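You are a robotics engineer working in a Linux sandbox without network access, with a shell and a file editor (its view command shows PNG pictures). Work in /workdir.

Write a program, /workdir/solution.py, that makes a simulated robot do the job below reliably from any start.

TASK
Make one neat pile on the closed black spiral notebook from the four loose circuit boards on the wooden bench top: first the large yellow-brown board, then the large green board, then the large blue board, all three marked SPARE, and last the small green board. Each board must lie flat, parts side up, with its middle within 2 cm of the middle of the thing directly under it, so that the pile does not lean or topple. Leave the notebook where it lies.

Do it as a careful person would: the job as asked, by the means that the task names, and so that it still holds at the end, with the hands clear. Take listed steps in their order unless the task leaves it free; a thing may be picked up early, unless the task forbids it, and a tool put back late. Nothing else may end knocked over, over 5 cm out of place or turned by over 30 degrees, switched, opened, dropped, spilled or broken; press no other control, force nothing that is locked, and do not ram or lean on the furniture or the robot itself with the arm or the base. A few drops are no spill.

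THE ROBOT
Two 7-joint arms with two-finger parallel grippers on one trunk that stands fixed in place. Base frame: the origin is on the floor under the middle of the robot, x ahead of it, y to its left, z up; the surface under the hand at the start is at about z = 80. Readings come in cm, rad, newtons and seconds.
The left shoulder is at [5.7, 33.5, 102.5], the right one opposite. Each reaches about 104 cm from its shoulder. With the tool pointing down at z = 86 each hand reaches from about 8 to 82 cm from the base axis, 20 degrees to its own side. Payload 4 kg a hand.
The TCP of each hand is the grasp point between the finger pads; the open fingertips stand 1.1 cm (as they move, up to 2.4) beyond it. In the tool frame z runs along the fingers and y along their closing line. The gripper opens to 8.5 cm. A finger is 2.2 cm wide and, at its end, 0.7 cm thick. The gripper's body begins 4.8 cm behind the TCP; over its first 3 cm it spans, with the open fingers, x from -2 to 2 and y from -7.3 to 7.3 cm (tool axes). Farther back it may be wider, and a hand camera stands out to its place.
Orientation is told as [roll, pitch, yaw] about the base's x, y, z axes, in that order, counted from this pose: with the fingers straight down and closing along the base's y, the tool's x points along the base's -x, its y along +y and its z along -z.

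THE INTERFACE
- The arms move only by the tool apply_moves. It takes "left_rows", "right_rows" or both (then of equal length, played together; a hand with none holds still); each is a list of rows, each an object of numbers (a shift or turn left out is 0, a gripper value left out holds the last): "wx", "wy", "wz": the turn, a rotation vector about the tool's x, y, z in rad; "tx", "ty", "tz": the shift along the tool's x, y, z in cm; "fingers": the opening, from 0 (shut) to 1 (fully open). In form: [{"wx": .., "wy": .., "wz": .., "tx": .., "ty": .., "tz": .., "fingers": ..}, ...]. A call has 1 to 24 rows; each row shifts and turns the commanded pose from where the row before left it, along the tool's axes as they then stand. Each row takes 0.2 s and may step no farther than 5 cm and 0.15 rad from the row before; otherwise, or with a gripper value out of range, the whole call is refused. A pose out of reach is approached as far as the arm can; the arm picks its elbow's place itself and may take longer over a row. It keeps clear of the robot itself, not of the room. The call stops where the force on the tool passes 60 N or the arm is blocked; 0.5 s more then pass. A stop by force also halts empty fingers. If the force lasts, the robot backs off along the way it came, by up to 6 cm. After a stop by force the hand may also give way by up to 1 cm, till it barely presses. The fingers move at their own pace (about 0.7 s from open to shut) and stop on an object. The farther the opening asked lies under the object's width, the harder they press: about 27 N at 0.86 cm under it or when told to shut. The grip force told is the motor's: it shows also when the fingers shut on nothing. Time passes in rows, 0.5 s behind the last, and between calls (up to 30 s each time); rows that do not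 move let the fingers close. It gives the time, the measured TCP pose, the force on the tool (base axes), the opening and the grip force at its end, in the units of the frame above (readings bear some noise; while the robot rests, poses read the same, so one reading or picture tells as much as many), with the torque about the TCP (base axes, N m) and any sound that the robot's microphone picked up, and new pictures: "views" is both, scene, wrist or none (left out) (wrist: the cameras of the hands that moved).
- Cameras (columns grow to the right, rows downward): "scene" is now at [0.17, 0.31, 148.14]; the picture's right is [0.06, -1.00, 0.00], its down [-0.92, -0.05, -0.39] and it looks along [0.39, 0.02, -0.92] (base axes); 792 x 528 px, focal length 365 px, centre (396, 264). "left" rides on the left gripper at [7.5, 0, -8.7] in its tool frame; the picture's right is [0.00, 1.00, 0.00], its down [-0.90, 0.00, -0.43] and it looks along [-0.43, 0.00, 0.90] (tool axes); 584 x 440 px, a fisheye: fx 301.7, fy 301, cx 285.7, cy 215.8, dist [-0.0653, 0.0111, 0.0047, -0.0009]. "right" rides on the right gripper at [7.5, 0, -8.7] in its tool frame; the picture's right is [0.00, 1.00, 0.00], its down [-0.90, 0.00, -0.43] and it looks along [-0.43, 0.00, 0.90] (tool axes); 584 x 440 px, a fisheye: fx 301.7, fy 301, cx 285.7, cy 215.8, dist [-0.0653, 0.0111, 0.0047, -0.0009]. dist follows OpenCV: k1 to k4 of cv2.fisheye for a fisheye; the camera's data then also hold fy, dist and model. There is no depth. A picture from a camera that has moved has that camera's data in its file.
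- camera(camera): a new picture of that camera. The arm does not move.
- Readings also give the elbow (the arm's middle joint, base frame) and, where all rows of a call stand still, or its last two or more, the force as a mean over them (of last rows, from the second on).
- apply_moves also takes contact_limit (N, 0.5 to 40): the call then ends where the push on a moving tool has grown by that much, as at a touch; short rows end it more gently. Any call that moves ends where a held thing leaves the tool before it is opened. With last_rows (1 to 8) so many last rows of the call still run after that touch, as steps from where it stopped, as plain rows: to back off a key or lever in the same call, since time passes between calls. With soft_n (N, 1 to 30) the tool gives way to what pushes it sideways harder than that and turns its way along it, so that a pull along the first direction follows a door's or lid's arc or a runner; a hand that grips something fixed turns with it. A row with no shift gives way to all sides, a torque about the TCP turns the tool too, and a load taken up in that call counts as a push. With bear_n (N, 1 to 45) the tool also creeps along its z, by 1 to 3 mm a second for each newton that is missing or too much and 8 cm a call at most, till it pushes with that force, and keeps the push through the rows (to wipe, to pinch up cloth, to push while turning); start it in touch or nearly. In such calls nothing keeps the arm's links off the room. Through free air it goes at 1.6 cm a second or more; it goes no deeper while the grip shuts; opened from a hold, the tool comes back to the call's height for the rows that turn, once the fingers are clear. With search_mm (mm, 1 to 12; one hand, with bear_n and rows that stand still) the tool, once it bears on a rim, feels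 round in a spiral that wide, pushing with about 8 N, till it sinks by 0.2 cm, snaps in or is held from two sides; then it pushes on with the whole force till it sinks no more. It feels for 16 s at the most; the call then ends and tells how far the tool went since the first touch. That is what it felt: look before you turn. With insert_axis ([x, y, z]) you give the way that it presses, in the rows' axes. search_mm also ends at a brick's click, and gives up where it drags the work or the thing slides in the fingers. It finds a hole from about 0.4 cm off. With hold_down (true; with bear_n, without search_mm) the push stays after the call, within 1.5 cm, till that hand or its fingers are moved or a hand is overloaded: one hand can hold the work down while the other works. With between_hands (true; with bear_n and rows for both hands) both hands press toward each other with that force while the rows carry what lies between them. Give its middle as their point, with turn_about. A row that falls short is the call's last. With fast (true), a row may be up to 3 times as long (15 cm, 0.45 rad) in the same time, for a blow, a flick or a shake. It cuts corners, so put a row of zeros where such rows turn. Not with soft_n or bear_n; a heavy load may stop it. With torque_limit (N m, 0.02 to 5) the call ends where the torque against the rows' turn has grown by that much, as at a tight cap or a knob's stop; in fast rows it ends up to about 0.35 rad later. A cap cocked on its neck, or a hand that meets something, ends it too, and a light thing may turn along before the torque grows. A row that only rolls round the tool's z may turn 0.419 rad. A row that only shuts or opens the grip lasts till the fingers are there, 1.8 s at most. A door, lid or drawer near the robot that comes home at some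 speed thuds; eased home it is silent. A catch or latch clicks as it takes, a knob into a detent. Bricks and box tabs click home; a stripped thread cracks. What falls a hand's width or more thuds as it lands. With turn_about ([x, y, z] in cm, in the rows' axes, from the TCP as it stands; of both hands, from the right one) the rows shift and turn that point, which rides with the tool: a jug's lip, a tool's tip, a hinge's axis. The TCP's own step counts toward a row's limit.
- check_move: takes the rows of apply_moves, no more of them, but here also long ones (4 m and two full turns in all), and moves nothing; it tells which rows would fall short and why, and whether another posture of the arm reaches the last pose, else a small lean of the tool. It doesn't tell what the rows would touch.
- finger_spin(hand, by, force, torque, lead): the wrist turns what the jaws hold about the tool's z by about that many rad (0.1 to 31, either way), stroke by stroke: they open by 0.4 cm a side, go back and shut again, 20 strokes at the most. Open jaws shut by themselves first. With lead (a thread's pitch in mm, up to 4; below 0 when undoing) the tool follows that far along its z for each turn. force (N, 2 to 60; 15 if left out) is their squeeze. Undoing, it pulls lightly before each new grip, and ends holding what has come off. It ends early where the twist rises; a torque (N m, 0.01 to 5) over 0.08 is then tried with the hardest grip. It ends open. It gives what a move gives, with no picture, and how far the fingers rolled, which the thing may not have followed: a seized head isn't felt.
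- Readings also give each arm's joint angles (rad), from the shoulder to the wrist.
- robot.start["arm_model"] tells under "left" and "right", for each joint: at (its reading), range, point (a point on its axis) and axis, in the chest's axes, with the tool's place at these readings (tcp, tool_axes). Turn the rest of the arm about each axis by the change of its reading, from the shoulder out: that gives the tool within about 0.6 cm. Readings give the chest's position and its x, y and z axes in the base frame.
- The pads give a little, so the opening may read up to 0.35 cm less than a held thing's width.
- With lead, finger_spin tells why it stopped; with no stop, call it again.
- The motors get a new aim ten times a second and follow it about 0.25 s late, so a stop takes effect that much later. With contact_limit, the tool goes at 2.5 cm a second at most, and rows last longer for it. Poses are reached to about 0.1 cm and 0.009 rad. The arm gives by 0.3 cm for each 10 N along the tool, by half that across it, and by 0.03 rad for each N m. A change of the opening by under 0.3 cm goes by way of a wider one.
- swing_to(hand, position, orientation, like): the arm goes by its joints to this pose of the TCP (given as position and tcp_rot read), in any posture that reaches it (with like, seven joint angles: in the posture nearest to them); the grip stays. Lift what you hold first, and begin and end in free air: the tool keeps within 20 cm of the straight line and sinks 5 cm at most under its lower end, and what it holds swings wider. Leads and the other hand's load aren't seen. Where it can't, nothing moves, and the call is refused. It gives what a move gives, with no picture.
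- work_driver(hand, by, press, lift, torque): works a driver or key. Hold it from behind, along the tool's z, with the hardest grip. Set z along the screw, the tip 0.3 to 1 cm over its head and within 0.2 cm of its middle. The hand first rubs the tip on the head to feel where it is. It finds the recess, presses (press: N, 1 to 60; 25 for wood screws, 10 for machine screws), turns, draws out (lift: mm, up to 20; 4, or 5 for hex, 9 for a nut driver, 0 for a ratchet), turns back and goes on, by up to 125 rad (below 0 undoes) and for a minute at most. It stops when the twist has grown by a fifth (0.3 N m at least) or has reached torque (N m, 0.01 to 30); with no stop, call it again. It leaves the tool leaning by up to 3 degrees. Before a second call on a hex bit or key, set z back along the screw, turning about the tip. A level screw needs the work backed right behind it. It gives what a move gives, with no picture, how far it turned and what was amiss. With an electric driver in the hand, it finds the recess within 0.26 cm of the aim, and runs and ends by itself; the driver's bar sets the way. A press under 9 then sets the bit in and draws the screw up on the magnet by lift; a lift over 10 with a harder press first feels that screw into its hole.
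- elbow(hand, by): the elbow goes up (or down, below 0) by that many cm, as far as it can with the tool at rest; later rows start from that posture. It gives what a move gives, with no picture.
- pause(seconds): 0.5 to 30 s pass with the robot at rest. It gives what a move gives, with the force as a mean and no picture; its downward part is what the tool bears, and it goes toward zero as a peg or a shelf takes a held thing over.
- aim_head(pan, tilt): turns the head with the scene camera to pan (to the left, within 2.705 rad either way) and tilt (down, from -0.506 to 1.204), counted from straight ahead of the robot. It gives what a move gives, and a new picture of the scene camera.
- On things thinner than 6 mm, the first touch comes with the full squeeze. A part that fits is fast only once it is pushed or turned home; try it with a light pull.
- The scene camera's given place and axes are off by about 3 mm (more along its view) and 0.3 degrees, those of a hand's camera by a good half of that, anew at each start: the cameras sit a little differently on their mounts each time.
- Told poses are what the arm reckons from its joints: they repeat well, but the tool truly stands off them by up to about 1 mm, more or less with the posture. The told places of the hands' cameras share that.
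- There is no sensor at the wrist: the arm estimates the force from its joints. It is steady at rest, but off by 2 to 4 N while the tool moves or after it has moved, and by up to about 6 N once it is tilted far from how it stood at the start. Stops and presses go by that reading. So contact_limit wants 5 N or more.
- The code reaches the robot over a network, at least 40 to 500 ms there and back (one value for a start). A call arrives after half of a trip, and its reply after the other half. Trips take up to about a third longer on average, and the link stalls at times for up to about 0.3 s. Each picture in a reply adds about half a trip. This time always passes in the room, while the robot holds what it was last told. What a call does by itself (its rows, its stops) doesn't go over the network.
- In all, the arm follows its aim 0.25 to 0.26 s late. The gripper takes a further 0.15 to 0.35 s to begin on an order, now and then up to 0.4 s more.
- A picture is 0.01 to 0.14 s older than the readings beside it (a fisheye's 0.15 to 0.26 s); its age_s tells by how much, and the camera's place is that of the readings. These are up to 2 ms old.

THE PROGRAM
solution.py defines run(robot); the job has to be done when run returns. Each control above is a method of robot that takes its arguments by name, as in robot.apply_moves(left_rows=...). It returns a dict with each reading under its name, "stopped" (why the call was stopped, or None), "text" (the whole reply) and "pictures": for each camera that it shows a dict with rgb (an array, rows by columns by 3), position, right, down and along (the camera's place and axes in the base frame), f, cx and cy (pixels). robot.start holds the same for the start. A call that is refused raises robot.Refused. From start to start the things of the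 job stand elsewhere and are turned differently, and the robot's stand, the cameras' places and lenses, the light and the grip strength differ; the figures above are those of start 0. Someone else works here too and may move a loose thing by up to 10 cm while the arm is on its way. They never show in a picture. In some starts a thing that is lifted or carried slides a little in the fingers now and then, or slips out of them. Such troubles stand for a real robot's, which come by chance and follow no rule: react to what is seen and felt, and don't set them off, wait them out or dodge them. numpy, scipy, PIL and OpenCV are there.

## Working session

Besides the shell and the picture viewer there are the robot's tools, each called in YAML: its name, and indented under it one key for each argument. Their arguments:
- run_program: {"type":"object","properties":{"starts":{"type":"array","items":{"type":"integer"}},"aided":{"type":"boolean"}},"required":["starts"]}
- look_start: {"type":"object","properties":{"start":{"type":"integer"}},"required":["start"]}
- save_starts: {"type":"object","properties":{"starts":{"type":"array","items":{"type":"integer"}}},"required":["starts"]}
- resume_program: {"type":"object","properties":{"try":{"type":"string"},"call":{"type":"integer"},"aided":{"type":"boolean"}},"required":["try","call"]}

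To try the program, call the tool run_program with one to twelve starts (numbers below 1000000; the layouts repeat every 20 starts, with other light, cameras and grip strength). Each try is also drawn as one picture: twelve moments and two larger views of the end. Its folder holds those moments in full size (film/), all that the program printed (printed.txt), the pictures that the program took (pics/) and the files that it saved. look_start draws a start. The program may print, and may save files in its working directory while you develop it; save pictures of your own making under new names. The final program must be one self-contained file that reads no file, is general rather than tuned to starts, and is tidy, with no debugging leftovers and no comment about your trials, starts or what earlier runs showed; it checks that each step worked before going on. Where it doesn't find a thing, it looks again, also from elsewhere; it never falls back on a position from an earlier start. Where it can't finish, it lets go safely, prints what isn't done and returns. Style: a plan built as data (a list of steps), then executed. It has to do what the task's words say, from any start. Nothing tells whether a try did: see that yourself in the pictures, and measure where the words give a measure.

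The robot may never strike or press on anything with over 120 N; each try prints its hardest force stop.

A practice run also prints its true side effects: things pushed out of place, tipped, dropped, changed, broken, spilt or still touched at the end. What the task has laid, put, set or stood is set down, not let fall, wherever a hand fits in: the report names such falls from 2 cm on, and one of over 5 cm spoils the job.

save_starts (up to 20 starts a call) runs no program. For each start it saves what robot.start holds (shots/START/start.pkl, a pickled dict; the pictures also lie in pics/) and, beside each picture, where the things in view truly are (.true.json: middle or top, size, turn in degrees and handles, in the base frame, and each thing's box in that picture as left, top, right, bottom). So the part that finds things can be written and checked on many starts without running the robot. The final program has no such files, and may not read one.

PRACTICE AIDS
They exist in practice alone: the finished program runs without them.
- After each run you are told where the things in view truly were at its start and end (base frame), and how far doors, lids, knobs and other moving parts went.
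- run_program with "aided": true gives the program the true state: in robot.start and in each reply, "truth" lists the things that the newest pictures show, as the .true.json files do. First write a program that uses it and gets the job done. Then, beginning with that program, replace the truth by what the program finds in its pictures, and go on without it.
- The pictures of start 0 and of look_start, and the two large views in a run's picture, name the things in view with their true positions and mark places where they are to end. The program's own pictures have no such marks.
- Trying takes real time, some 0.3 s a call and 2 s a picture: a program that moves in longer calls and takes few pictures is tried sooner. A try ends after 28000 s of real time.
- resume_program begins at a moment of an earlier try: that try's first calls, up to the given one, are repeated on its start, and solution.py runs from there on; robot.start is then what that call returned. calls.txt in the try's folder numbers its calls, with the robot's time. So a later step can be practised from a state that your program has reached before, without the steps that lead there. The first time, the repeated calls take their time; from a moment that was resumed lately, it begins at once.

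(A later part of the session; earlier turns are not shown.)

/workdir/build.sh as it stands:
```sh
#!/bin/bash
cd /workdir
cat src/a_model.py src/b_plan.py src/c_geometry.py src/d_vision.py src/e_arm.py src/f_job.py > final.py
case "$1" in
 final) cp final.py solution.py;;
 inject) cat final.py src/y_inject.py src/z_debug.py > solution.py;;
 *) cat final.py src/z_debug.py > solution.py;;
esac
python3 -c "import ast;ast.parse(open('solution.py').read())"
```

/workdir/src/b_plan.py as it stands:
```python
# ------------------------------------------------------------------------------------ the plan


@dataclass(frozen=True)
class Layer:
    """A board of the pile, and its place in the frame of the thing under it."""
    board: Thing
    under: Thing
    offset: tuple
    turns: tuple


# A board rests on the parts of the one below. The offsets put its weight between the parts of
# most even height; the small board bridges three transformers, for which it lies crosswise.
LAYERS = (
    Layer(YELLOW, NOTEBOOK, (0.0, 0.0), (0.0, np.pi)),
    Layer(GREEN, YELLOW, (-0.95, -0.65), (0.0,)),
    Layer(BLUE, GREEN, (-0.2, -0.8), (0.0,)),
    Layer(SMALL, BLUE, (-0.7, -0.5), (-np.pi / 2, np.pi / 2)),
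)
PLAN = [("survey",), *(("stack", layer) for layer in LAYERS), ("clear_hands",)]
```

run_program:
  starts: [100,101,102,103,104,105,106,107,108,109]
  aided: false

```text
start 100: the program ran to its end; ended at 363 s after 185 calls; force stops 0; side effects: none; picture: runs/018_start100/film.png
truly, at the start (base frame, cm): spare circuit board middle [41.6, -25.8, 80.9], turned 90.0 degrees; notebook middle [47.0, 1.3, 80.6], turned 24.0 degrees; spare circuit board middle [46.0, 23.3, 80.9], turned 90.0 degrees; spare circuit board middle [40.7, 49.0, 80.9], turned 90.0 degrees; scrap circuit board middle [39.2, -44.3, 80.8], turned 90.0 degrees; long screwdriver middle [67.8, -10.4, 83.2], turned 91.0 degrees; wall mount rail middle [66.8, 19.0, 82.8], turned 92.0 degrees; spares drawer middle [46.7, -12.7, 66.3], slid to 0.0 (shut 0.0, open 28.0); mains lead plug middle [38.4, 65.1, 84.2], turned 90.0 degrees; aa battery middle [48.5, 63.0, 80.7], turned 100.0 degrees
truly, at the end (base frame, cm): spare circuit board middle [47.4, 1.0, 82.2], turned 24.0 degrees; notebook middle [47.0, 1.3, 80.6], turned 24.0 degrees; spare circuit board middle [46.4, 1.5, 83.9], turned 24.0 degrees; spare circuit board middle [45.7, 1.3, 85.6], turned 24.0 degrees; scrap circuit board middle [45.0, 1.8, 87.2], turned 114.0 degrees; wall mount rail middle [66.8, 19.0, 82.8], turned 92.0 degrees; long screwdriver middle [67.8, -10.4, 83.2], turned 91.0 degrees; aa battery middle [48.5, 63.0, 80.7], turned 100.0 degrees; mains lead plug middle [38.4, 65.1, 84.2], turned 90.0 degrees; screw dish middle [63.5, -59.6, 81.0], turned 90.0 degrees; clear fuse middle [55.0, 65.5, 80.3], turned 115.0 degrees; tool drawer middle [46.6, 49.7, 66.3], slid to -0.0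 (shut 0.0, open 28.0); aa battery middle [66.0, 66.5, 80.7], turned 165.0 degrees
truly, parts that move: spares drawer slides from 0 (shut) to 280 (open) mm: 0 at the start, 0 to 0 on the way, 0 at the end; tool drawer slides from 0 (shut) to 280 (open) mm: -0 at the start, -0 to -0 on the way, -0 at the end; test socket switch turns from -12 (shut) to 12 (open) degrees: -12 at the start, -12 to -12 on the way, -12 at the end
Setback: stopped in row 12 (right hand): the held thing left the tool; the commanded pose is now the measured one
Setback: the large blue board has left the jaws
Setback: stopped in row 12 (right hand): the held thing left the tool; the commanded pose is now the measured one
The four boards are piled on the notebook.

start 101: the program ran to its end; ended at 194 s after 114 calls; force stops 0; side effects: none; picture: runs/018_start101/film.png
truly, at the start (base frame, cm): spare circuit board middle [46.0, -24.0, 80.9], turned 90.0 degrees; notebook middle [46.1, -2.7, 80.6], turned -125.0 degrees; spare circuit board middle [44.9, 20.9, 80.9], turned 90.0 degrees; spare circuit board middle [42.3, 38.0, 80.9], turned 90.0 degrees; scrap circuit board middle [38.3, -45.2, 80.8], turned 90.0 degrees; wall mount rail middle [66.8, 19.0, 82.8], turned 92.0 degrees; long screwdriver middle [67.8, -10.4, 83.2], turned 91.0 degrees; spares drawer middle [46.7, -12.7, 66.3], slid to 0.0 (shut 0.0, open 28.0)
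truly, at the end (base frame, cm): spare circuit board middle [45.9, -2.9, 82.2], turned 55.0 degrees; notebook middle [46.1, -2.7, 80.6], turned -125.0 degrees; spare circuit board middle [44.7, -2.9, 83.9], turned 55.0 degrees; spare circuit board middle [44.1, -3.4, 85.6], turned 55.0 degrees; scrap circuit board middle [43.3, -3.5, 87.2], turned 146.0 degrees; wall mount rail middle [66.8, 19.0, 82.8], turned 92.0 degrees; long screwdriver middle [67.8, -10.4, 83.2], turned 91.0 degrees; aa battery middle [48.5, 63.0, 80.7], turned 100.0 degrees; mains lead plug middle [38.4, 65.1, 84.2], turned 90.0 degrees; screw dish middle [63.5, -59.6, 81.0], turned 90.0 degrees; clear fuse middle [55.0, 65.5, 80.3], turned 115.0 degrees; tool drawer middle [46.7, 49.7, 66.3], slid to -0.0 (shut 0.0, open 28.0); aa battery middle [66.0, 66.5, 80.7], turned 165.0 degrees
truly, parts that move: spares drawer slides from 0 (shut) to 280 (open) mm: 0 at the start, 0 to 0 on the way, 0 at the end; tool drawer slides from 0 (shut) to 280 (open) mm: -0 at the start, -0 to -0 on the way, -0 at the end; test socket switch turns from -12 (shut) to 12 (open) degrees: -12 at the start, -12 to -12 on the way, -12 at the end
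The four boards are piled on the notebook.

start 102: the program ran to its end; ended at 321 s after 156 calls; force stops 0; side effects: none; picture: runs/018_start102/film.png
truly, at the start (base frame, cm): spare circuit board middle [42.9, -30.8, 80.9], turned 90.0 degrees; notebook middle [46.8, 1.9, 80.6], turned -23.0 degrees; spare circuit board middle [48.7, 25.2, 80.9], turned 90.0 degrees; spare circuit board middle [49.3, 62.7, 80.9], turned 90.0 degrees; scrap circuit board middle [41.0, -42.2, 80.8], turned 90.0 degrees; wall mount rail middle [66.8, 29.0, 82.8], turned 92.0 degrees; long screwdriver middle [67.8, -0.4, 83.2], turned 91.0 degrees; aa battery middle [48.5, 73.0, 80.7], turned 100.0 degrees; spares drawer middle [46.7, -2.7, 66.3], slid to 0.0 (shut 0.0, open 28.0); mains lead plug middle [38.4, 75.1, 84.2], turned 90.0 degrees; tool drawer middle [46.6, 59.7, 66.3], slid to -0.0 (shut 0.0, open 28.0); clear fuse middle [55.0, 75.5, 80.3], turned 115.0 degrees
truly, at the end (base frame, cm): spare circuit board middle [46.8, 1.9, 82.2], turned 158.0 degrees; notebook middle [46.8, 1.9, 80.6], turned -23.0 degrees; spare circuit board middle [47.1, 0.8, 83.9], turned 158.0 degrees; spare circuit board middle [47.7, 0.3, 85.6], turned 158.0 degrees; scrap circuit board middle [47.9, -0.6, 87.2], turned 68.0 degrees; wall mount rail middle [66.8, 29.0, 82.8], turned 92.0 degrees; screw dish middle [63.5, -49.6, 81.0], turned 90.0 degrees; long screwdriver middle [67.8, -0.4, 83.2], turned 91.0 degrees; repair slip middle [79.0, -48.5, 80.1], its own corners [[81.2, -54.6, 80.0], [85.5, -48.4, 80.0], [76.9, -42.4, 80.0], [72.6, -48.5, 80.0]], 100% lying open; mount bolt middle [84.5, -32.5, 82.4], turned 70.0 degrees
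truly, parts that move: spares drawer slides from 0 (shut) to 280 (open) mm: 0 at the start, 0 to 0 on the way, 0 at the end; tool drawer slides from 0 (shut) to 280 (open) mm: -0 at the start, -0 to -0 on the way, -0 at the end; test socket switch turns from -12 (shut) to 12 (open) degrees: -12 at the start, -12 to -12 on the way, -12 at the end
Setback: the large green board has left the jaws
Setback: stopped in row 6 (right hand): the held thing left the tool; the commanded pose is now the measured one
The four boards are piled on the notebook.

start 103: the program ran to its end; ended at 183 s after 117 calls; force stops 0; side effects: none; picture: runs/018_start103/film.png
truly, at the start (base frame, cm): spare circuit board middle [46.6, -22.4, 80.9], turned 90.0 degrees; notebook middle [44.4, 1.8, 80.6], turned -149.0 degrees; spare circuit board middle [39.0, 23.0, 80.9], turned 90.0 degrees; spare circuit board middle [58.8, 55.6, 80.9], turned 90.0 degrees; scrap circuit board middle [43.1, -32.2, 80.8], turned 90.0 degrees; long screwdriver middle [67.8, -5.4, 83.2], turned 91.0 degrees; wall mount rail middle [66.8, 24.0, 82.8], turned 92.0 degrees; spares drawer middle [46.7, -7.7, 66.3], slid to 0.0 (shut 0.0, open 28.0); aa battery middle [48.5, 68.0, 80.7], turned 100.0 degrees; mains lead plug middle [38.4, 70.1, 84.2], turned 90.0 degrees; tool drawer middle [46.7, 54.7, 66.3], slid to -0.0 (shut 0.0, open 28.0)
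truly, at the end (base frame, cm): spare circuit board middle [44.3, 1.6, 82.2], turned 31.0 degrees; notebook middle [44.4, 1.8, 80.6], turned -149.0 degrees; spare circuit board middle [43.4, 2.0, 83.9], turned 31.0 degrees; spare circuit board middle [42.6, 1.7, 85.6], turned 31.0 degrees; scrap circuit board middle [41.7, 1.9, 87.2], turned 122.0 degrees; wall mount rail middle [66.8, 24.0, 82.8], turned 92.0 degrees; screw dish middle [63.5, -54.6, 81.0], turned 90.0 degrees; long screwdriver middle [67.8, -5.4, 83.2], turned 91.0 degrees; aa battery middle [48.5, 68.0, 80.7], turned 100.0 degrees; mains lead plug middle [38.4, 70.1, 84.2], turned 90.0 degrees; clear fuse middle [55.0, 70.5, 80.3], turned 115.0 degrees
truly, parts that move: spares drawer slides from 0 (shut) to 280 (open) mm: 0 at the start, 0 to 0 on the way, 0 at the end; tool drawer slides from 0 (shut) to 280 (open) mm: -0 at the start, -0 to -0 on the way, -0 at the end; test socket switch turns from -12 (shut) to 12 (open) degrees: -12 at the start, -12 to -12 on the way, -12 at the end
The four boards are piled on the notebook.

start 104: the program ran to its end; ended at 193 s after 119 calls; force stops 0; side effects: none; picture: runs/018_start104/film.png
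truly, at the start (base frame, cm): spare circuit board middle [47.5, -20.8, 80.9], turned 90.0 degrees; notebook middle [46.0, -5.0, 80.6], turned 90.0 degrees; spare circuit board middle [40.7, 10.4, 80.9], turned 90.0 degrees; spare circuit board middle [46.9, 24.5, 80.9], turned 90.0 degrees; scrap circuit board middle [39.1, -48.9, 80.8], turned 90.0 degrees; long screwdriver middle [67.8, -10.4, 83.2], turned 91.0 degrees; wall mount rail middle [66.8, 19.0, 82.8], turned 92.0 degrees; screw dish middle [63.5, -59.6, 81.0], turned 90.0 degrees; spares drawer middle [46.7, -12.7, 66.3], slid to 0.0 (shut 0.0, open 28.0)
truly, at the end (base frame, cm): spare circuit board middle [46.1, -4.8, 82.2], turned 90.0 degrees; notebook middle [46.0, -5.0, 80.6], turned 90.0 degrees; spare circuit board middle [45.1, -5.4, 83.9], turned 90.0 degrees; spare circuit board middle [44.9, -6.2, 85.6], turned 90.0 degrees; scrap circuit board middle [44.2, -6.8, 87.2], turned -179.0 degrees; wall mount rail middle [66.8, 19.0, 82.8], turned 92.0 degrees; long screwdriver middle [67.8, -10.4, 83.2], turned 91.0 degrees; aa battery middle [48.5, 63.0, 80.7], turned 100.0 degrees; mains lead plug middle [38.4, 65.1, 84.2], turned 90.0 degrees; screw dish middle [63.5, -59.6, 81.0], turned 90.0 degrees; clear fuse middle [55.0, 65.5, 80.3], turned 115.0 degrees; tool drawer middle [46.6, 49.7, 66.3], slid to -0.0 (shut 0.0, open 28.0); aa battery middle [66.0, 66.5, 80.7], turned 165.0 degrees
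truly, parts that move: spares drawer slides from 0 (shut) to 280 (open) mm: 0 at the start, 0 to 0 on the way, 0 at the end; tool drawer slides from 0 (shut) to 280 (open) mm: -0 at the start, -0 to -0 on the way, -0 at the end
The four boards are piled on the notebook.

start 105: the program ran to its end; ended at 232 s after 123 calls; force stops 0; side effects: none; picture: runs/018_start105/film.png
truly, at the start (base frame, cm): spare circuit board middle [34.2, -39.1, 80.9], turned 90.0 degrees; notebook middle [40.0, 2.4, 80.6], turned 161.0 degrees; spare circuit board middle [36.9, 35.2, 80.9], turned 90.0 degrees; spare circuit board middle [46.9, 57.7, 80.9], turned 90.0 degrees; scrap circuit board middle [49.2, -44.3, 80.8], turned 90.0 degrees; long screwdriver middle [62.8, -5.4, 83.2], turned 91.0 degrees; wall mount rail middle [61.8, 24.0, 82.8], turned 92.0 degrees; spares drawer middle [41.7, -7.7, 66.3], slid to 0.0 (shut 0.0, open 28.0); aa battery middle [43.5, 68.0, 80.7], turned 100.0 degrees; mains lead plug middle [33.4, 70.1, 84.2], turned 90.0 degrees
truly, at the end (base frame, cm): spare circuit board middle [39.8, 2.5, 82.2], turned 161.0 degrees; notebook middle [40.0, 2.4, 80.6], turned 161.0 degrees; spare circuit board middle [40.3, 1.4, 83.9], turned 161.0 degrees; spare circuit board middle [41.0, 0.9, 85.6], turned 162.0 degrees; scrap circuit board middle [41.5, 0.0, 87.2], turned 72.0 degrees; wall mount rail middle [61.8, 24.0, 82.8], turned 92.0 degrees; screw dish middle [58.5, -54.6, 81.0], turned 90.0 degrees; long screwdriver middle [62.8, -5.4, 83.2], turned 91.0 degrees; repair slip middle [74.0, -53.5, 80.1], its own corners [[76.1, -59.6, 80.0], [80.4, -53.4, 80.0], [71.8, -47.4, 80.0], [67.6, -53.6, 80.0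]], 100% lying open; aa battery middle [43.5, 68.0, 80.7], turned 100.0 degrees; mains lead plug middle [33.4, 70.1, 84.2], turned 90.0 degrees
truly, parts that move: spares drawer slides from 0 (shut) to 280 (open) mm: 0 at the start, 0 to 0 on the way, 0 at the end; tool drawer slides from 0 (shut) to 280 (open) mm: -0 at the start, -0 to -0 on the way, -0 at the end; test socket switch turns from -12 (shut) to 12 (open) degrees: -12 at the start, -12 to -12 on the way, -12 at the end
The four boards are piled on the notebook.

start 106: the program ran to its end; ended at 161 s after 116 calls; force stops 0; side effects: none; picture: runs/018_start106/film.png
truly, at the start (base frame, cm): spare circuit board middle [45.5, -43.9, 80.9], turned 90.0 degrees; notebook middle [46.8, -4.2, 80.6], turned 5.0 degrees; spare circuit board middle [52.8, 22.7, 80.9], turned 90.0 degrees; spare circuit board middle [44.9, 35.4, 80.9], turned 90.0 degrees; scrap circuit board middle [50.8, -32.4, 80.8], turned 90.0 degrees; long screwdriver middle [72.8, -5.4, 83.2], turned 91.0 degrees; wall mount rail middle [71.8, 24.0, 82.8], turned 92.0 degrees; screw dish middle [68.5, -54.6, 81.0], turned 90.0 degrees; spares drawer middle [51.7, -7.7, 66.3], slid to 0.0 (shut 0.0, open 28.0)
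truly, at the end (base frame, cm): spare circuit board middle [46.8, -3.7, 82.2], turned 5.0 degrees; notebook middle [46.8, -4.2, 80.6], turned 5.0 degrees; spare circuit board middle [46.1, -2.9, 83.9], turned 5.0 degrees; spare circuit board middle [45.4, -2.8, 85.6], turned 5.0 degrees; scrap circuit board middle [44.7, -2.1, 87.2], turned 96.0 degrees; wall mount rail middle [71.8, 24.0, 82.8], turned 92.0 degrees; screw dish middle [68.5, -54.6, 81.0], turned 90.0 degrees; long screwdriver middle [72.8, -5.4, 83.2], turned 91.0 degrees; aa battery middle [53.5, 68.0, 80.7], turned 100.0 degrees
truly, parts that move: spares drawer slides from 0 (shut) to 280 (open) mm: 0 at the start, 0 to 0 on the way, 0 at the end; tool drawer slides from 0 (shut) to 280 (open) mm: -0 at the start, -0 to -0 on the way, -0 at the end
The four boards are piled on the notebook.

start 107: the program ran to its end; ended at 181 s after 116 calls; force stops 0; side effects: none; picture: runs/018_start107/film.png
truly, at the start (base frame, cm): spare circuit board middle [54.8, -26.1, 80.9], turned 90.0 degrees; notebook middle [49.4, 0.9, 80.6], turned 176.0 degrees; spare circuit board middle [43.5, 19.9, 80.9], turned 90.0 degrees; spare circuit board middle [55.4, 38.9, 80.9], turned 90.0 degrees; scrap circuit board middle [51.5, -38.1, 80.8], turned 90.0 degrees; wall mount rail middle [71.8, 29.0, 82.8], turned 92.0 degrees; long screwdriver middle [72.8, -0.4, 83.2], turned 91.0 degrees; screw dish middle [68.5, -49.6, 81.0], turned 90.0 degrees; spares drawer middle [51.7, -2.7, 66.3], slid to 0.0 (shut 0.0, open 28.0)
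truly, at the end (base frame, cm): spare circuit board middle [49.2, 0.9, 82.2], turned 176.0 degrees; notebook middle [49.4, 0.9, 80.6], turned 176.0 degrees; spare circuit board middle [49.8, -0.1, 83.9], turned 177.0 degrees; spare circuit board middle [50.6, -0.3, 85.6], turned 177.0 degrees; scrap circuit board middle [51.2, -1.2, 87.2], turned 87.0 degrees; wall mount rail middle [71.8, 29.0, 82.8], turned 92.0 degrees; screw dish middle [68.5, -49.6, 81.0], turned 90.0 degrees; long screwdriver middle [72.8, -0.4, 83.2], turned 91.0 degrees
truly, parts that move: spares drawer slides from 0 (shut) to 280 (open) mm: 0 at the start, 0 to 0 on the way, 0 at the end; tool drawer slides from 0 (shut) to 280 (open) mm: -0 at the start, -0 to -0 on the way, -0 at the end
The four boards are piled on the notebook.

start 108: the program ran to its end; ended at 170 s after 123 calls; force stops 0; side effects: none; picture: runs/018_start108/film.png
truly, at the start (base frame, cm): spare circuit board middle [54.7, -31.7, 80.9], turned 90.0 degrees; notebook middle [48.9, -5.5, 80.6], turned 139.0 degrees; spare circuit board middle [55.0, 14.7, 80.9], turned 90.0 degrees; spare circuit board middle [58.1, 48.7, 80.9], turned 90.0 degrees; scrap circuit board middle [58.1, -52.4, 80.8], turned 90.0 degrees; long screwdriver middle [72.8, -10.4, 83.2], turned 91.0 degrees; spares drawer middle [51.7, -12.7, 66.3], slid to 0.0 (shut 0.0, open 28.0); wall mount rail middle [71.8, 19.0, 82.8], turned 92.0 degrees
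truly, at the end (base frame, cm): spare circuit board middle [48.7, -5.2, 82.2], turned 139.0 degrees; notebook middle [48.9, -5.5, 80.6], turned 139.0 degrees; spare circuit board middle [48.6, -6.3, 83.9], turned 139.0 degrees; spare circuit board middle [49.1, -7.0, 85.6], turned 139.0 degrees; scrap circuit board middle [49.0, -8.0, 87.2], turned 49.0 degrees; mains lead plug middle [43.4, 65.1, 84.2], turned 90.0 degrees; wall mount rail middle [71.8, 19.0, 82.8], turned 92.0 degrees; aa battery middle [53.5, 63.0, 80.7], turned 100.0 degrees; long screwdriver middle [72.8, -10.4, 83.2], turned 91.0 degrees; screw dish middle [68.5, -59.6, 81.0], turned 90.0 degrees; tool drawer middle [51.6, 49.7, 66.3], slid to -0.0 (shut 0.0, open 28.0); test socket switch middle [42.9, 73.1, 83.7], turned to -12.0 degrees (shut -12.0, open 12.0)
truly, parts that move: spares drawer slides from 0 (shut) to 280 (open) mm: 0 at the start, 0 to 0 on the way, 0 at the end; tool drawer slides from 0 (shut) to 280 (open) mm: -0 at the start, -0 to -0 on the way, -0 at the end; test socket switch turns from -12 (shut) to 12 (open) degrees: -12 at the start, -12 to -12 on the way, -12 at the end
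The four boards are piled on the notebook.

start 109: the program ran to its end; ended at 202 s after 122 calls; force stops 0; side effects: none; picture: runs/018_start109/film.png
truly, at the start (base frame, cm): spare circuit board middle [47.6, -26.0, 80.9], turned 90.0 degrees; notebook middle [49.8, -7.7, 80.6], turned -177.0 degrees; spare circuit board middle [50.3, 14.5, 80.9], turned 90.0 degrees; spare circuit board middle [52.4, 46.4, 80.9], turned 90.0 degrees; scrap circuit board middle [42.0, -47.0, 80.8], turned 90.0 degrees; wall mount rail middle [66.8, 19.0, 82.8], turned 92.0 degrees; long screwdriver middle [67.8, -10.4, 83.2], turned 91.0 degrees; spares drawer middle [46.7, -12.7, 66.3], slid to 0.0 (shut 0.0, open 28.0); tool drawer middle [46.6, 49.7, 66.3], slid to -0.0 (shut 0.0, open 28.0); aa battery middle [48.5, 63.0, 80.7], turned 100.0 degrees
truly, at the end (base frame, cm): spare circuit board middle [49.6, -7.7, 82.2], turned 3.0 degrees; notebook middle [49.8, -7.7, 80.6], turned -177.0 degrees; spare circuit board middle [48.9, -6.8, 83.9], turned 3.0 degrees; spare circuit board middle [48.0, -6.7, 85.6], turned 3.0 degrees; scrap circuit board middle [47.4, -6.0, 87.2], turned 93.0 degrees; wall mount rail middle [66.8, 19.0, 82.8], turned 92.0 degrees; long screwdriver middle [67.8, -10.4, 83.2], turned 91.0 degrees; aa battery middle [48.5, 63.0, 80.7], turned 100.0 degrees; mains lead plug middle [38.4, 65.1, 84.2], turned 90.0 degrees; screw dish middle [63.5, -59.6, 81.0], turned 90.0 degrees; tool drawer middle [46.6, 49.7, 66.3], slid to -0.0 (shut 0.0, open 28.0); aa battery middle [66.0, 66.5, 80.7], turned 165.0 degrees
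truly, parts that move: spares drawer slides from 0 (shut) to 280 (open) mm: 0 at the start, 0 to 0 on the way, 0 at the end; tool drawer slides from 0 (shut) to 280 (open) mm: -0 at the start, -0 to -0 on the way, -0 at the end; test socket switch turns from -12 (shut) to 12 (open) degrees: -12 at the start, -12 to -12 on the way, -12 at the end
The four boards are piled on the notebook.
```

run_program:
  starts: [110,111,112,113,114,115,116,117,118,119]
  aided: false

```text
start 110: the program ran to its end; ended at 232 s after 136 calls; force stops 0; side effects: none; picture: runs/019_start110/film.png
truly, at the start (base frame, cm): spare circuit board middle [48.1, -15.9, 80.9], turned 90.0 degrees; notebook middle [46.8, 7.9, 80.6], turned -157.0 degrees; spare circuit board middle [47.5, 33.8, 80.9], turned 90.0 degrees; spare circuit board middle [56.4, 49.8, 80.9], turned 90.0 degrees; scrap circuit board middle [41.5, -44.2, 80.8], turned 90.0 degrees; wall mount rail middle [71.8, 24.0, 82.8], turned 92.0 degrees; long screwdriver middle [72.8, -5.4, 83.2], turned 91.0 degrees; mains lead plug middle [43.4, 70.1, 84.2], turned 90.0 degrees; aa battery middle [53.5, 68.0, 80.7], turned 100.0 degrees; spares drawer middle [51.7, -7.7, 66.3], slid to 0.0 (shut 0.0, open 28.0); clear fuse middle [60.0, 70.5, 80.3], turned 115.0 degrees; tool drawer middle [51.7, 54.7, 66.3], slid to -0.0 (shut 0.0, open 28.0)
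truly, at the end (base frame, cm): spare circuit board middle [46.7, 7.7, 82.2], turned 23.0 degrees; notebook middle [46.8, 7.9, 80.6], turned -157.0 degrees; spare circuit board middle [45.7, 8.3, 83.9], turned 23.0 degrees; spare circuit board middle [44.9, 8.2, 85.6], turned 23.0 degrees; scrap circuit board middle [44.3, 8.7, 87.2], turned 113.0 degrees; wall mount rail middle [71.8, 24.0, 82.8], turned 92.0 degrees; screw dish middle [68.5, -54.6, 81.0], turned 90.0 degrees; long screwdriver middle [72.8, -5.4, 83.2], turned 91.0 degrees; mains lead plug middle [43.4, 70.1, 84.2], turned 90.0 degrees; aa battery middle [53.5, 68.0, 80.7], turned 100.0 degrees
truly, parts that move: spares drawer slides from 0 (shut) to 280 (open) mm: 0 at the start, 0 to 0 on the way, 0 at the end; tool drawer slides from 0 (shut) to 280 (open) mm: -0 at the start, -0 to -0 on the way, -0 at the end; test socket switch turns from -12 (shut) to 12 (open) degrees: -12 at the start, -12 to -12 on the way, -12 at the end
Setback: the large blue board has left the jaws
The four boards are piled on the notebook.

start 111: the program ran to its end; ended at 186 s after 116 calls; force stops 0; side effects: none; picture: runs/019_start111/film.png
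truly, at the start (base frame, cm): spare circuit board middle [52.0, -26.7, 80.9], turned 90.0 degrees; notebook middle [46.5, -4.6, 80.6], turned -15.0 degrees; spare circuit board middle [44.1, 18.1, 80.9], turned 90.0 degrees; spare circuit board middle [57.4, 50.0, 80.9], turned 90.0 degrees; scrap circuit board middle [44.2, -55.9, 80.8], turned 90.0 degrees; long screwdriver middle [72.8, -10.4, 83.2], turned 91.0 degrees; wall mount rail middle [71.8, 19.0, 82.8], turned 92.0 degrees; spares drawer middle [51.7, -12.7, 66.3], slid to 0.0 (shut 0.0, open 28.0)
truly, at the end (base frame, cm): spare circuit board middle [46.6, -4.6, 82.2], turned 165.0 degrees; notebook middle [46.5, -4.6, 80.6], turned -15.0 degrees; spare circuit board middle [47.1, -5.8, 83.9], turned 165.0 degrees; spare circuit board middle [47.8, -6.1, 85.6], turned 166.0 degrees; scrap circuit board middle [48.1, -7.1, 87.2], turned 76.0 degrees; mains lead plug middle [43.4, 65.1, 84.2], turned 90.0 degrees; wall mount rail middle [71.8, 19.0, 82.8], turned 92.0 degrees; aa battery middle [53.5, 63.0, 80.7], turned 100.0 degrees; long screwdriver middle [72.8, -10.4, 83.2], turned 91.0 degrees; screw dish middle [68.5, -59.6, 81.0], turned 90.0 degrees; tool drawer middle [51.6, 49.7, 66.3], slid to -0.0 (shut 0.0, open 28.0); test socket switch middle [42.9, 73.1, 83.7], turned to -12.0 degrees (shut -12.0, open 12.0)
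truly, parts that move: spares drawer slides from 0 (shut) to 280 (open) mm: 0 at the start, 0 to 0 on the way, 0 at the end; tool drawer slides from 0 (shut) to 280 (open) mm: -0 at the start, -0 to -0 on the way, -0 at the end; test socket switch turns from -12 (shut) to 12 (open) degrees: -12 at the start, -12 to -12 on the way, -12 at the end
The four boards are piled on the notebook.

start 112: the program ran to its end; ended at 170 s after 115 calls; force stops 0; side effects: none; picture: runs/019_start112/film.png
truly, at the start (base frame, cm): spare circuit board middle [46.5, -15.9, 80.9], turned 90.0 degrees; notebook middle [41.1, 4.4, 80.6], turned 92.0 degrees; spare circuit board middle [45.3, 31.6, 80.9], turned 90.0 degrees; spare circuit board middle [51.2, 49.5, 80.9], turned 90.0 degrees; scrap circuit board middle [47.4, -32.7, 80.8], turned 90.0 degrees; wall mount rail middle [66.8, 29.0, 82.8], turned 92.0 degrees; aa battery middle [48.5, 73.0, 80.7], turned 100.0 degrees; clear fuse middle [55.0, 75.5, 80.3], turned 115.0 degrees; mains lead plug middle [38.4, 75.1, 84.2], turned 90.0 degrees; tool drawer middle [46.6, 59.7, 66.3], slid to -0.0 (shut 0.0, open 28.0); aa battery middle [66.0, 76.5, 80.7], turned 165.0 degrees; long screwdriver middle [67.8, -0.4, 83.2], turned 91.0 degrees; plastic bag middle [83.9, 64.9, 80.4]; mains lead connector middle [60.5, 82.0, 80.7], turned -110.0 degrees; test socket switch middle [37.9, 83.1, 83.7], turned to -12.0 degrees (shut -12.0, open 12.0); spares drawer middle [46.7, -2.7, 66.3], slid to 0.0 (shut 0.0, open 28.0)
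truly, at the end (base frame, cm): spare circuit board middle [41.1, 4.5, 82.2], turned 93.0 degrees; notebook middle [41.1, 4.4, 80.6], turned 92.0 degrees; spare circuit board middle [40.1, 3.8, 83.9], turned 92.0 degrees; spare circuit board middle [40.0, 2.9, 85.6], turned 92.0 degrees; scrap circuit board middle [39.4, 2.4, 87.2], turned 2.0 degrees; wall mount rail middle [66.8, 29.0, 82.8], turned 92.0 degrees; screw dish middle [63.5, -49.6, 81.0], turned 90.0 degrees; long screwdriver middle [67.8, -0.4, 83.2], turned 91.0 degrees; repair slip middle [79.0, -48.5, 80.1], its own corners [[81.2, -54.6, 80.0], [85.5, -48.4, 80.0], [76.9, -42.4, 80.0], [72.6, -48.5, 80.0]], 100% lying open
truly, parts that move: tool drawer slides from 0 (shut) to 280 (open) mm: -0 at the start, -0 to -0 on the way, -0 at the end; test socket switch turns from -12 (shut) to 12 (open) degrees: -12 at the start, -12 to -12 on the way, -12 at the end; spares drawer slides from 0 (shut) to 280 (open) mm: 0 at the start, 0 to 0 on the way, 0 at the end
The four boards are piled on the notebook.

start 113: the program ran to its end; ended at 198 s after 116 calls; force stops 0; side effects: none; picture: runs/019_start113/film.png
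truly, at the start (base frame, cm): spare circuit board middle [48.3, -25.8, 80.9], turned 90.0 degrees; notebook middle [45.7, -5.0, 80.6], turned 93.0 degrees; spare circuit board middle [47.7, 10.6, 80.9], turned 90.0 degrees; spare circuit board middle [51.4, 31.9, 80.9], turned 90.0 degrees; scrap circuit board middle [46.4, -49.7, 80.8], turned 90.0 degrees; wall mount rail middle [71.8, 19.0, 82.8], turned 92.0 degrees; long screwdriver middle [72.8, -10.4, 83.2], turned 91.0 degrees; spares drawer middle [51.7, -12.7, 66.3], slid to 0.0 (shut 0.0, open 28.0)
truly, at the end (base frame, cm): spare circuit board middle [45.6, -5.0, 82.2], turned 93.0 degrees; notebook middle [45.7, -5.0, 80.6], turned 93.0 degrees; spare circuit board middle [44.5, -5.7, 83.9], turned 93.0 degrees; spare circuit board middle [44.4, -6.6, 85.6], turned 92.0 degrees; scrap circuit board middle [43.7, -7.1, 87.2], turned 2.0 degrees; mains lead plug middle [43.4, 65.1, 84.2], turned 90.0 degrees; wall mount rail middle [71.8, 19.0, 82.8], turned 92.0 degrees; aa battery middle [53.5, 63.0, 80.7], turned 100.0 degrees; long screwdriver middle [72.8, -10.4, 83.2], turned 91.0 degrees; screw dish middle [68.5, -59.6, 81.0], turned 90.0 degrees; clear fuse middle [60.0, 65.5, 80.3], turned 115.0 degrees; tool drawer middle [51.6, 49.7, 66.3], slid to -0.0 (shut 0.0, open 28.0); test socket switch middle [42.9, 73.1, 83.7], turned to -12.0 degrees (shut -12.0, open 12.0)
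truly, parts that move: spares drawer slides from 0 (shut) to 280 (open) mm: 0 at the start, 0 to 0 on the way, 0 at the end; tool drawer slides from 0 (shut) to 280 (open) mm: -0 at the start, -0 to -0 on the way, -0 at the end; test socket switch turns from -12 (shut) to 12 (open) degrees: -12 at the start, -12 to -12 on the way, -12 at the end
The four boards are piled on the notebook.

start 114: the program ran to its end; ended at 198 s after 138 calls; force stops 0; side effects: none; picture: runs/019_start114/film.png
truly, at the start (base frame, cm): spare circuit board middle [51.4, -12.4, 80.9], turned 90.0 degrees; notebook middle [51.0, 5.0, 80.6], turned 90.0 degrees; spare circuit board middle [50.8, 21.8, 80.9], turned 90.0 degrees; spare circuit board middle [52.4, 43.3, 80.9], turned 90.0 degrees; scrap circuit board middle [51.3, -29.8, 80.8], turned 90.0 degrees; wall mount rail middle [71.8, 29.0, 82.8], turned 92.0 degrees; long screwdriver middle [72.8, -0.4, 83.2], turned 91.0 degrees; spares drawer middle [51.7, -2.7, 66.3], slid to 0.0 (shut 0.0, open 28.0); mains lead plug middle [43.4, 75.1, 84.2], turned 90.0 degrees; aa battery middle [53.5, 73.0, 80.7], turned 100.0 degrees; tool drawer middle [51.6, 59.7, 66.3], slid to -0.0 (shut 0.0, open 28.0)
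truly, at the end (base frame, cm): spare circuit board middle [50.9, 5.3, 82.2], turned 89.0 degrees; notebook middle [51.0, 5.0, 80.6], turned 90.0 degrees; spare circuit board middle [49.9, 4.6, 83.9], turned 88.0 degrees; spare circuit board middle [49.7, 3.8, 85.6], turned 88.0 degrees; scrap circuit board middle [49.0, 3.5, 87.2], turned 178.0 degrees; wall mount rail middle [71.8, 29.0, 82.8], turned 92.0 degrees; screw dish middle [68.5, -49.6, 81.0], turned 90.0 degrees; long screwdriver middle [72.8, -0.4, 83.2], turned 91.0 degrees
truly, parts that move: spares drawer slides from 0 (shut) to 280 (open) mm: 0 at the start, 0 to 0 on the way, 0 at the end; tool drawer slides from 0 (shut) to 280 (open) mm: -0 at the start, -0 to -0 on the way, -0 at the end
Setback: stopped in row 11 (left hand): the held thing left the tool; the commanded pose is now the measured one
The four boards are piled on the notebook.

start 115: the program ran to its end; ended at 158 s after 122 calls; force stops 0; side effects: none; picture: runs/019_start115/film.png
truly, at the start (base frame, cm): spare circuit board middle [52.4, -24.7, 80.9], turned 90.0 degrees; notebook middle [47.7, 0.0, 80.6], turned -76.0 degrees; spare circuit board middle [45.1, 24.9, 80.9], turned 90.0 degrees; spare circuit board middle [54.7, 37.1, 80.9], turned 90.0 degrees; scrap circuit board middle [52.0, -37.0, 80.8], turned 90.0 degrees; wall mount rail middle [71.8, 24.0, 82.8], turned 92.0 degrees; long screwdriver middle [72.8, -5.4, 83.2], turned 91.0 degrees; spares drawer middle [51.7, -7.7, 66.3], slid to 0.0 (shut 0.0, open 28.0); tool drawer middle [51.7, 54.7, 66.3], slid to -0.0 (shut 0.0, open 28.0)
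truly, at the end (base frame, cm): spare circuit board middle [47.8, -0.2, 82.2], turned 104.0 degrees; notebook middle [47.7, 0.0, 80.6], turned -76.0 degrees; spare circuit board middle [47.1, -1.1, 83.9], turned 104.0 degrees; spare circuit board middle [47.2, -2.0, 85.6], turned 104.0 degrees; scrap circuit board middle [46.6, -2.7, 87.2], turned 14.0 degrees; wall mount rail middle [71.8, 24.0, 82.8], turned 92.0 degrees; screw dish middle [68.5, -54.6, 81.0], turned 90.0 degrees; long screwdriver middle [72.8, -5.4, 83.2], turned 91.0 degrees; mains lead plug middle [43.4, 70.1, 84.2], turned 90.0 degrees; aa battery middle [53.5, 68.0, 80.7], turned 100.0 degrees
truly, parts that move: spares drawer slides from 0 (shut) to 280 (open) mm: 0 at the start, 0 to 0 on the way, 0 at the end; tool drawer slides from 0 (shut) to 280 (open) mm: -0 at the start, -0 to -0 on the way, -0 at the end; test socket switch turns from -12 (shut) to 12 (open) degrees: -12 at the start, -12 to -12 on the way, -12 at the end
The four boards are piled on the notebook.

start 116: the program ran to its end; ended at 656 s after 388 calls; force stops 0; side effects: none; picture: runs/019_start116/film.png
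truly, at the start (base frame, cm): spare circuit board middle [34.9, -14.1, 80.9], turned 90.0 degrees; notebook middle [40.7, 7.7, 80.6], turned -118.0 degrees; spare circuit board middle [40.4, 31.0, 80.9], turned 90.0 degrees; spare circuit board middle [33.9, 47.5, 80.9], turned 90.0 degrees; scrap circuit board middle [50.0, -26.2, 80.8], turned 90.0 degrees; wall mount rail middle [61.8, 29.0, 82.8], turned 92.0 degrees; aa battery middle [43.5, 73.0, 80.7], turned 100.0 degrees; mains lead plug middle [33.4, 75.1, 84.2], turned 90.0 degrees; long screwdriver middle [62.8, -0.4, 83.2], turned 91.0 degrees; clear fuse middle [50.0, 75.5, 80.3], turned 115.0 degrees; tool drawer middle [41.7, 59.7, 66.3], slid to -0.0 (shut 0.0, open 28.0); aa battery middle [61.0, 76.5, 80.7], turned 165.0 degrees; test socket switch middle [32.9, 83.1, 83.7], turned to -12.0 degrees (shut -12.0, open 12.0); spares drawer middle [41.7, -2.7, 66.3], slid to 0.0 (shut 0.0, open 28.0); mains lead connector middle [55.5, 82.0, 80.7], turned -110.0 degrees
truly, at the end (base frame, cm): spare circuit board middle [40.8, 7.3, 82.2], turned 62.0 degrees; notebook middle [40.7, 7.7, 80.6], turned -118.0 degrees; spare circuit board middle [39.7, 7.2, 83.9], turned 62.0 degrees; spare circuit board middle [39.4, 6.6, 85.6], turned 61.0 degrees; scrap circuit board middle [50.0, -26.2, 80.8], turned 90.0 degrees; wall mount rail middle [61.8, 29.0, 82.8], turned 92.0 degrees; screw dish middle [58.5, -49.6, 81.0], turned 90.0 degrees; long screwdriver middle [62.8, -0.4, 83.2], turned 91.0 degrees; repair slip middle [74.0, -48.5, 80.1], its own corners [[76.1, -54.6, 80.0], [80.4, -48.4, 80.0], [71.8, -42.4, 80.0], [67.6, -48.6, 80.0]], 100% lying open
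truly, parts that move: tool drawer slides from 0 (shut) to 280 (open) mm: -0 at the start, -0 to -0 on the way, -0 at the end; test socket switch turns from -12 (shut) to 12 (open) degrees: -12 at the start, -12 to -12 on the way, -12 at the end; spares drawer slides from 0 (shut) to 280 (open) mm: 0 at the start, 0 to 0 on the way, 0 at the end
Setback: the large blue board does not lie flat on the large green board
Setback: the large blue board does not lie flat on the large green board
Setback: the large blue board does not lie flat on the large green board
Setback: the large blue board does not lie flat on the large green board
Setback: the large blue board does not lie flat on the large green board
Setback: the large blue board does not lie flat on the large green board
Setback: the large blue board does not lie flat on the large green board
Setback: the large blue board does not lie flat on the large green board
Setback: the large blue board does not lie flat on the large green board
Setback: the large blue board does not lie flat on the large green board
Setback: the large blue board does not lie flat on the large green board
Setback: the large blue board does not lie flat on the large green board
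Setback: the large blue board does not lie flat on the large green board
Setback: the large blue board does not lie flat on the large green board
Setback: the large blue board does not lie flat on the large green board
Setback: the large blue board does not lie flat on the large green board
Setback: the large blue board does not lie flat on the large green board
Not done: the large blue board is not set on the large green board.
Not done: the small green board is not set on the large blue board.

start 117: the program ran to its end; ended at 260 s after 166 calls; force stops 0; side effects: none; picture: runs/019_start117/film.png
truly, at the start (base frame, cm): spare circuit board middle [43.1, -27.8, 80.9], turned 90.0 degrees; notebook middle [41.0, -2.7, 80.6], turned 100.0 degrees; spare circuit board middle [36.2, 13.7, 80.9], turned 90.0 degrees; spare circuit board middle [43.3, 51.7, 80.9], turned 90.0 degrees; scrap circuit board middle [31.7, -49.0, 80.8], turned 90.0 degrees; wall mount rail middle [61.8, 24.0, 82.8], turned 92.0 degrees; long screwdriver middle [62.8, -5.4, 83.2], turned 91.0 degrees; mount bolt middle [79.5, -37.5, 82.4], turned 70.0 degrees; spares drawer middle [41.7, -7.7, 66.3], slid to 0.0 (shut 0.0, open 28.0); screw dish middle [58.5, -54.6, 81.0], turned 90.0 degrees; mount bolt middle [82.5, -39.0, 82.4], turned 165.0 degrees
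truly, at the end (base frame, cm): spare circuit board middle [40.9, -2.4, 82.2], turned 100.0 degrees; notebook middle [41.0, -2.7, 80.6], turned 100.0 degrees; spare circuit board middle [40.2, -3.2, 83.9], turned 100.0 degrees; spare circuit board middle [40.2, -4.1, 85.6], turned 99.0 degrees; scrap circuit board middle [39.6, -4.8, 87.2], turned 9.0 degrees; wall mount rail middle [61.8, 24.0, 82.8], turned 92.0 degrees; screw dish middle [58.5, -54.6, 81.0], turned 90.0 degrees; long screwdriver middle [62.8, -5.4, 83.2], turned 91.0 degrees; mount bolt middle [79.5, -37.5, 82.4], turned 70.0 degrees; repair slip middle [74.0, -53.5, 80.1], its own corners [[76.2, -59.6, 80.0], [80.5, -53.4, 80.0], [71.9, -47.4, 80.0], [67.6, -53.5, 80.0]], 100% lying open; aa battery middle [43.5, 68.0, 80.7], turned 100.0 degrees; mount bolt middle [82.5, -39.0, 82.4], turned 165.0 degrees; mains lead plug middle [33.4, 70.1, 84.2], turned 90.0 degrees; clear fuse middle [50.0, 70.5, 80.3], turned 115.0 degrees
truly, parts that move: spares drawer slides from 0 (shut) to 280 (open) mm: 0 at the start, 0 to 0 on the way, 0 at the end; tool drawer slides from 0 (shut) to 280 (open) mm: -0 at the start, -0 to -0 on the way, -0 at the end; test socket switch turns from -12 (shut) to 12 (open) degrees: -12 at the start, -12 to -12 on the way, -12 at the end
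Setback: stopped in row 6 (right hand): the held thing left the tool; the commanded pose is now the measured one
Setback: stopped in row 10 (right hand): the held thing left the tool; the commanded pose is now the measured one
The four boards are piled on the notebook.

start 118: the program ran to its end; ended at 234 s after 113 calls; force stops 0; side effects: none; picture: runs/019_start118/film.png
truly, at the start (base frame, cm): spare circuit board middle [39.3, -15.3, 80.9], turned 90.0 degrees; notebook middle [41.9, 5.8, 80.6], turned -53.0 degrees; spare circuit board middle [44.2, 29.4, 80.9], turned 90.0 degrees; spare circuit board middle [47.1, 51.3, 80.9], turned 90.0 degrees; scrap circuit board middle [53.4, -42.6, 80.8], turned 90.0 degrees; wall mount rail middle [66.8, 24.0, 82.8], turned 92.0 degrees; aa battery middle [48.5, 68.0, 80.7], turned 100.0 degrees; mains lead plug middle [38.4, 70.1, 84.2], turned 90.0 degrees; long screwdriver middle [67.8, -5.4, 83.2], turned 91.0 degrees; clear fuse middle [55.0, 70.5, 80.3], turned 115.0 degrees; tool drawer middle [46.7, 54.7, 66.3], slid to -0.0 (shut 0.0, open 28.0); spares drawer middle [46.7, -7.7, 66.3], slid to 0.0 (shut 0.0, open 28.0); aa battery middle [66.0, 71.5, 80.7], turned 165.0 degrees
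truly, at the end (base frame, cm): spare circuit board middle [42.0, 5.7, 82.2], turned 127.0 degrees; notebook middle [41.9, 5.8, 80.6], turned -53.0 degrees; spare circuit board middle [41.7, 4.6, 83.9], turned 127.0 degrees; spare circuit board middle [42.0, 3.9, 85.6], turned 127.0 degrees; scrap circuit board middle [41.7, 3.0, 87.2], turned 37.0 degrees; wall mount rail middle [66.8, 24.0, 82.8], turned 92.0 degrees; screw dish middle [63.5, -54.6, 81.0], turned 90.0 degrees; long screwdriver middle [67.8, -5.4, 83.2], turned 91.0 degrees; aa battery middle [48.5, 68.0, 80.7], turned 100.0 degrees; mains lead plug middle [38.4, 70.1, 84.2], turned 90.0 degrees; mount bolt middle [84.5, -37.5, 82.4], turned 70.0 degrees
truly, parts that move: tool drawer slides from 0 (shut) to 280 (open) mm: -0 at the start, -0 to -0 on the way, -0 at the end; spares drawer slides from 0 (shut) to 280 (open) mm: 0 at the start, 0 to 0 on the way, 0 at the end; test socket switch turns from -12 (shut) to 12 (open) degrees: -12 at the start, -12 to -12 on the way, -12 at the end
The four boards are piled on the notebook.

start 119: the program ran to its end; ended at 196 s after 124 calls; force stops 0; side effects: none; picture: runs/019_start119/film.png
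truly, at the start (base frame, cm): spare circuit board middle [42.2, -24.3, 80.9], turned 90.0 degrees; notebook middle [35.4, -2.3, 80.6], turned 30.0 degrees; spare circuit board middle [42.4, 18.5, 80.9], turned 90.0 degrees; spare circuit board middle [34.1, 57.9, 80.9], turned 90.0 degrees; scrap circuit board middle [38.4, -42.3, 80.8], turned 90.0 degrees; long screwdriver middle [62.8, -5.4, 83.2], turned 91.0 degrees; wall mount rail middle [61.8, 24.0, 82.8], turned 92.0 degrees; spares drawer middle [41.7, -7.7, 66.3], slid to 0.0 (shut 0.0, open 28.0)
truly, at the end (base frame, cm): spare circuit board middle [35.7, -2.4, 82.2], turned 30.0 degrees; notebook middle [35.4, -2.3, 80.6], turned 30.0 degrees; spare circuit board middle [34.7, -2.0, 83.9], turned 30.0 degrees; spare circuit board middle [34.0, -2.3, 85.6], turned 30.0 degrees; scrap circuit board middle [33.4, -1.8, 87.2], turned 120.0 degrees; wall mount rail middle [61.8, 24.0, 82.8], turned 92.0 degrees; screw dish middle [58.5, -54.6, 81.0], turned 90.0 degrees; long screwdriver middle [62.8, -5.4, 83.2], turned 91.0 degrees; repair slip middle [74.0, -53.5, 80.1], its own corners [[76.1, -59.6, 80.0], [80.4, -53.4, 80.0], [71.8, -47.4, 80.0], [67.6, -53.6, 80.0]], 100% lying open; aa battery middle [43.5, 68.0, 80.7], turned 100.0 degrees; mains lead plug middle [33.4, 70.1, 84.2], turned 90.0 degrees; clear fuse middle [50.0, 70.5, 80.3], turned 115.0 degrees
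truly, parts that move: spares drawer slides from 0 (shut) to 280 (open) mm: 0 at the start, 0 to 0 on the way, 0 at the end; tool drawer slides from 0 (shut) to 280 (open) mm: -0 at the start, -0 to -0 on the way, -0 at the end; test socket switch turns from -12 (shut) to 12 (open) degrees: -12 at the start, -12 to -12 on the way, -12 at the end
The four boards are piled on the notebook.
```

View /workdir/runs/018_start100/film.png

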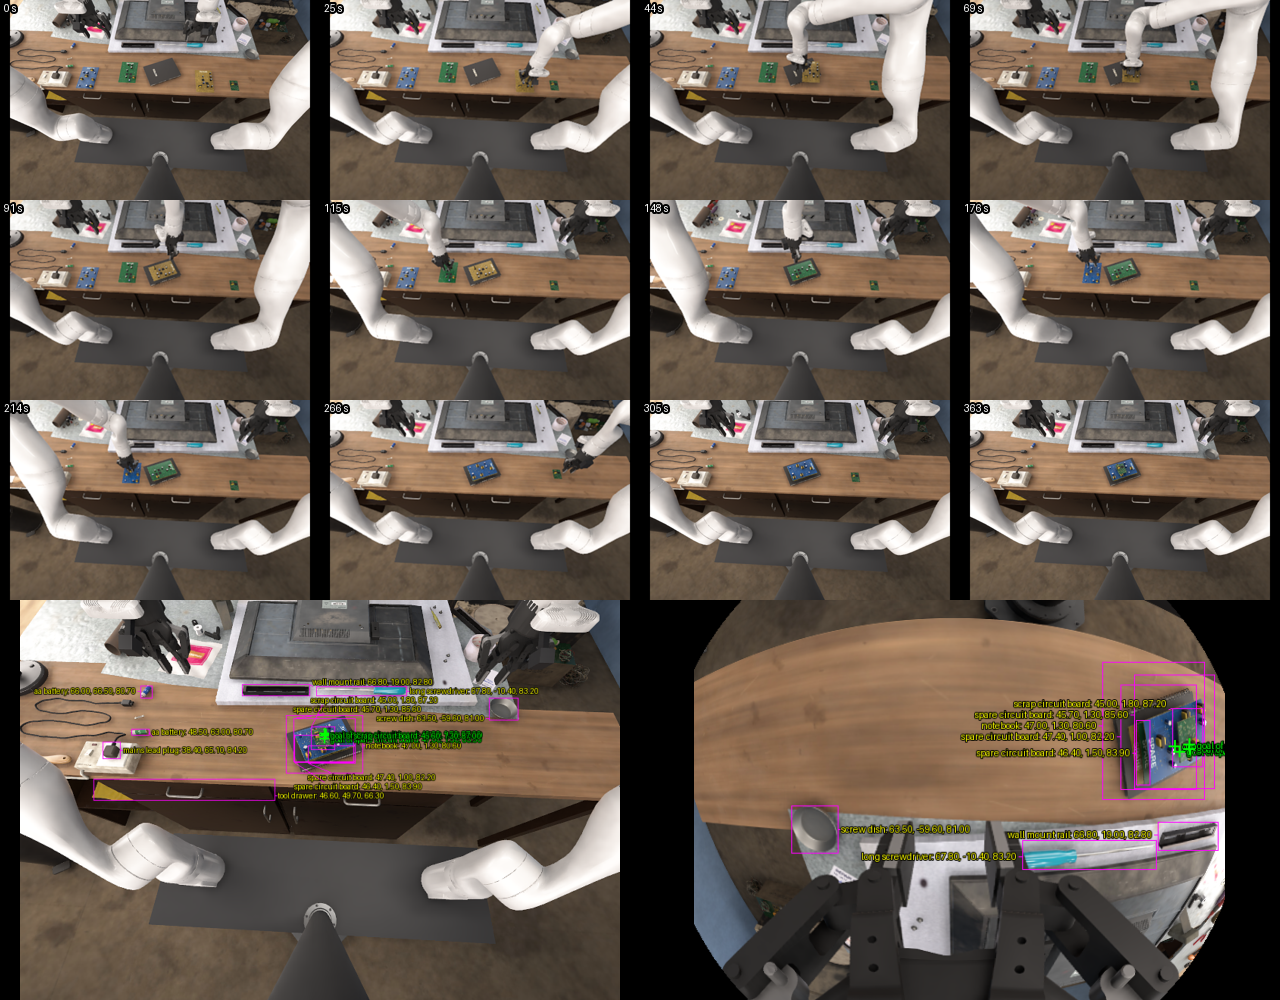

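```bash
cd /workdir && ls runs/018_start100 runs/018_start100/film; ls runs/018_start100/pics | tail -8
```

```text
runs/018_start100:
calls.txt
film
film.png
pics
printed.txt
solution.py

runs/018_start100/film:
00_0s.png
01_25s.png
02_44s.png
03_69s.png
04_91s.png
05_115s.png
06_148s.png
07_176s.png
08_214s.png
09_266s.png
10_305s.png
11_363s.png
207_right.json
207_right.png
209_right.json
209_right.png
213_right.json
213_right.png
217_right.json
217_right.png
```

```bash
cd /workdir && cp final.py final_v2.py && ./build.sh && ls runs/019_start116/pics | wc -l
```

```text
252
```

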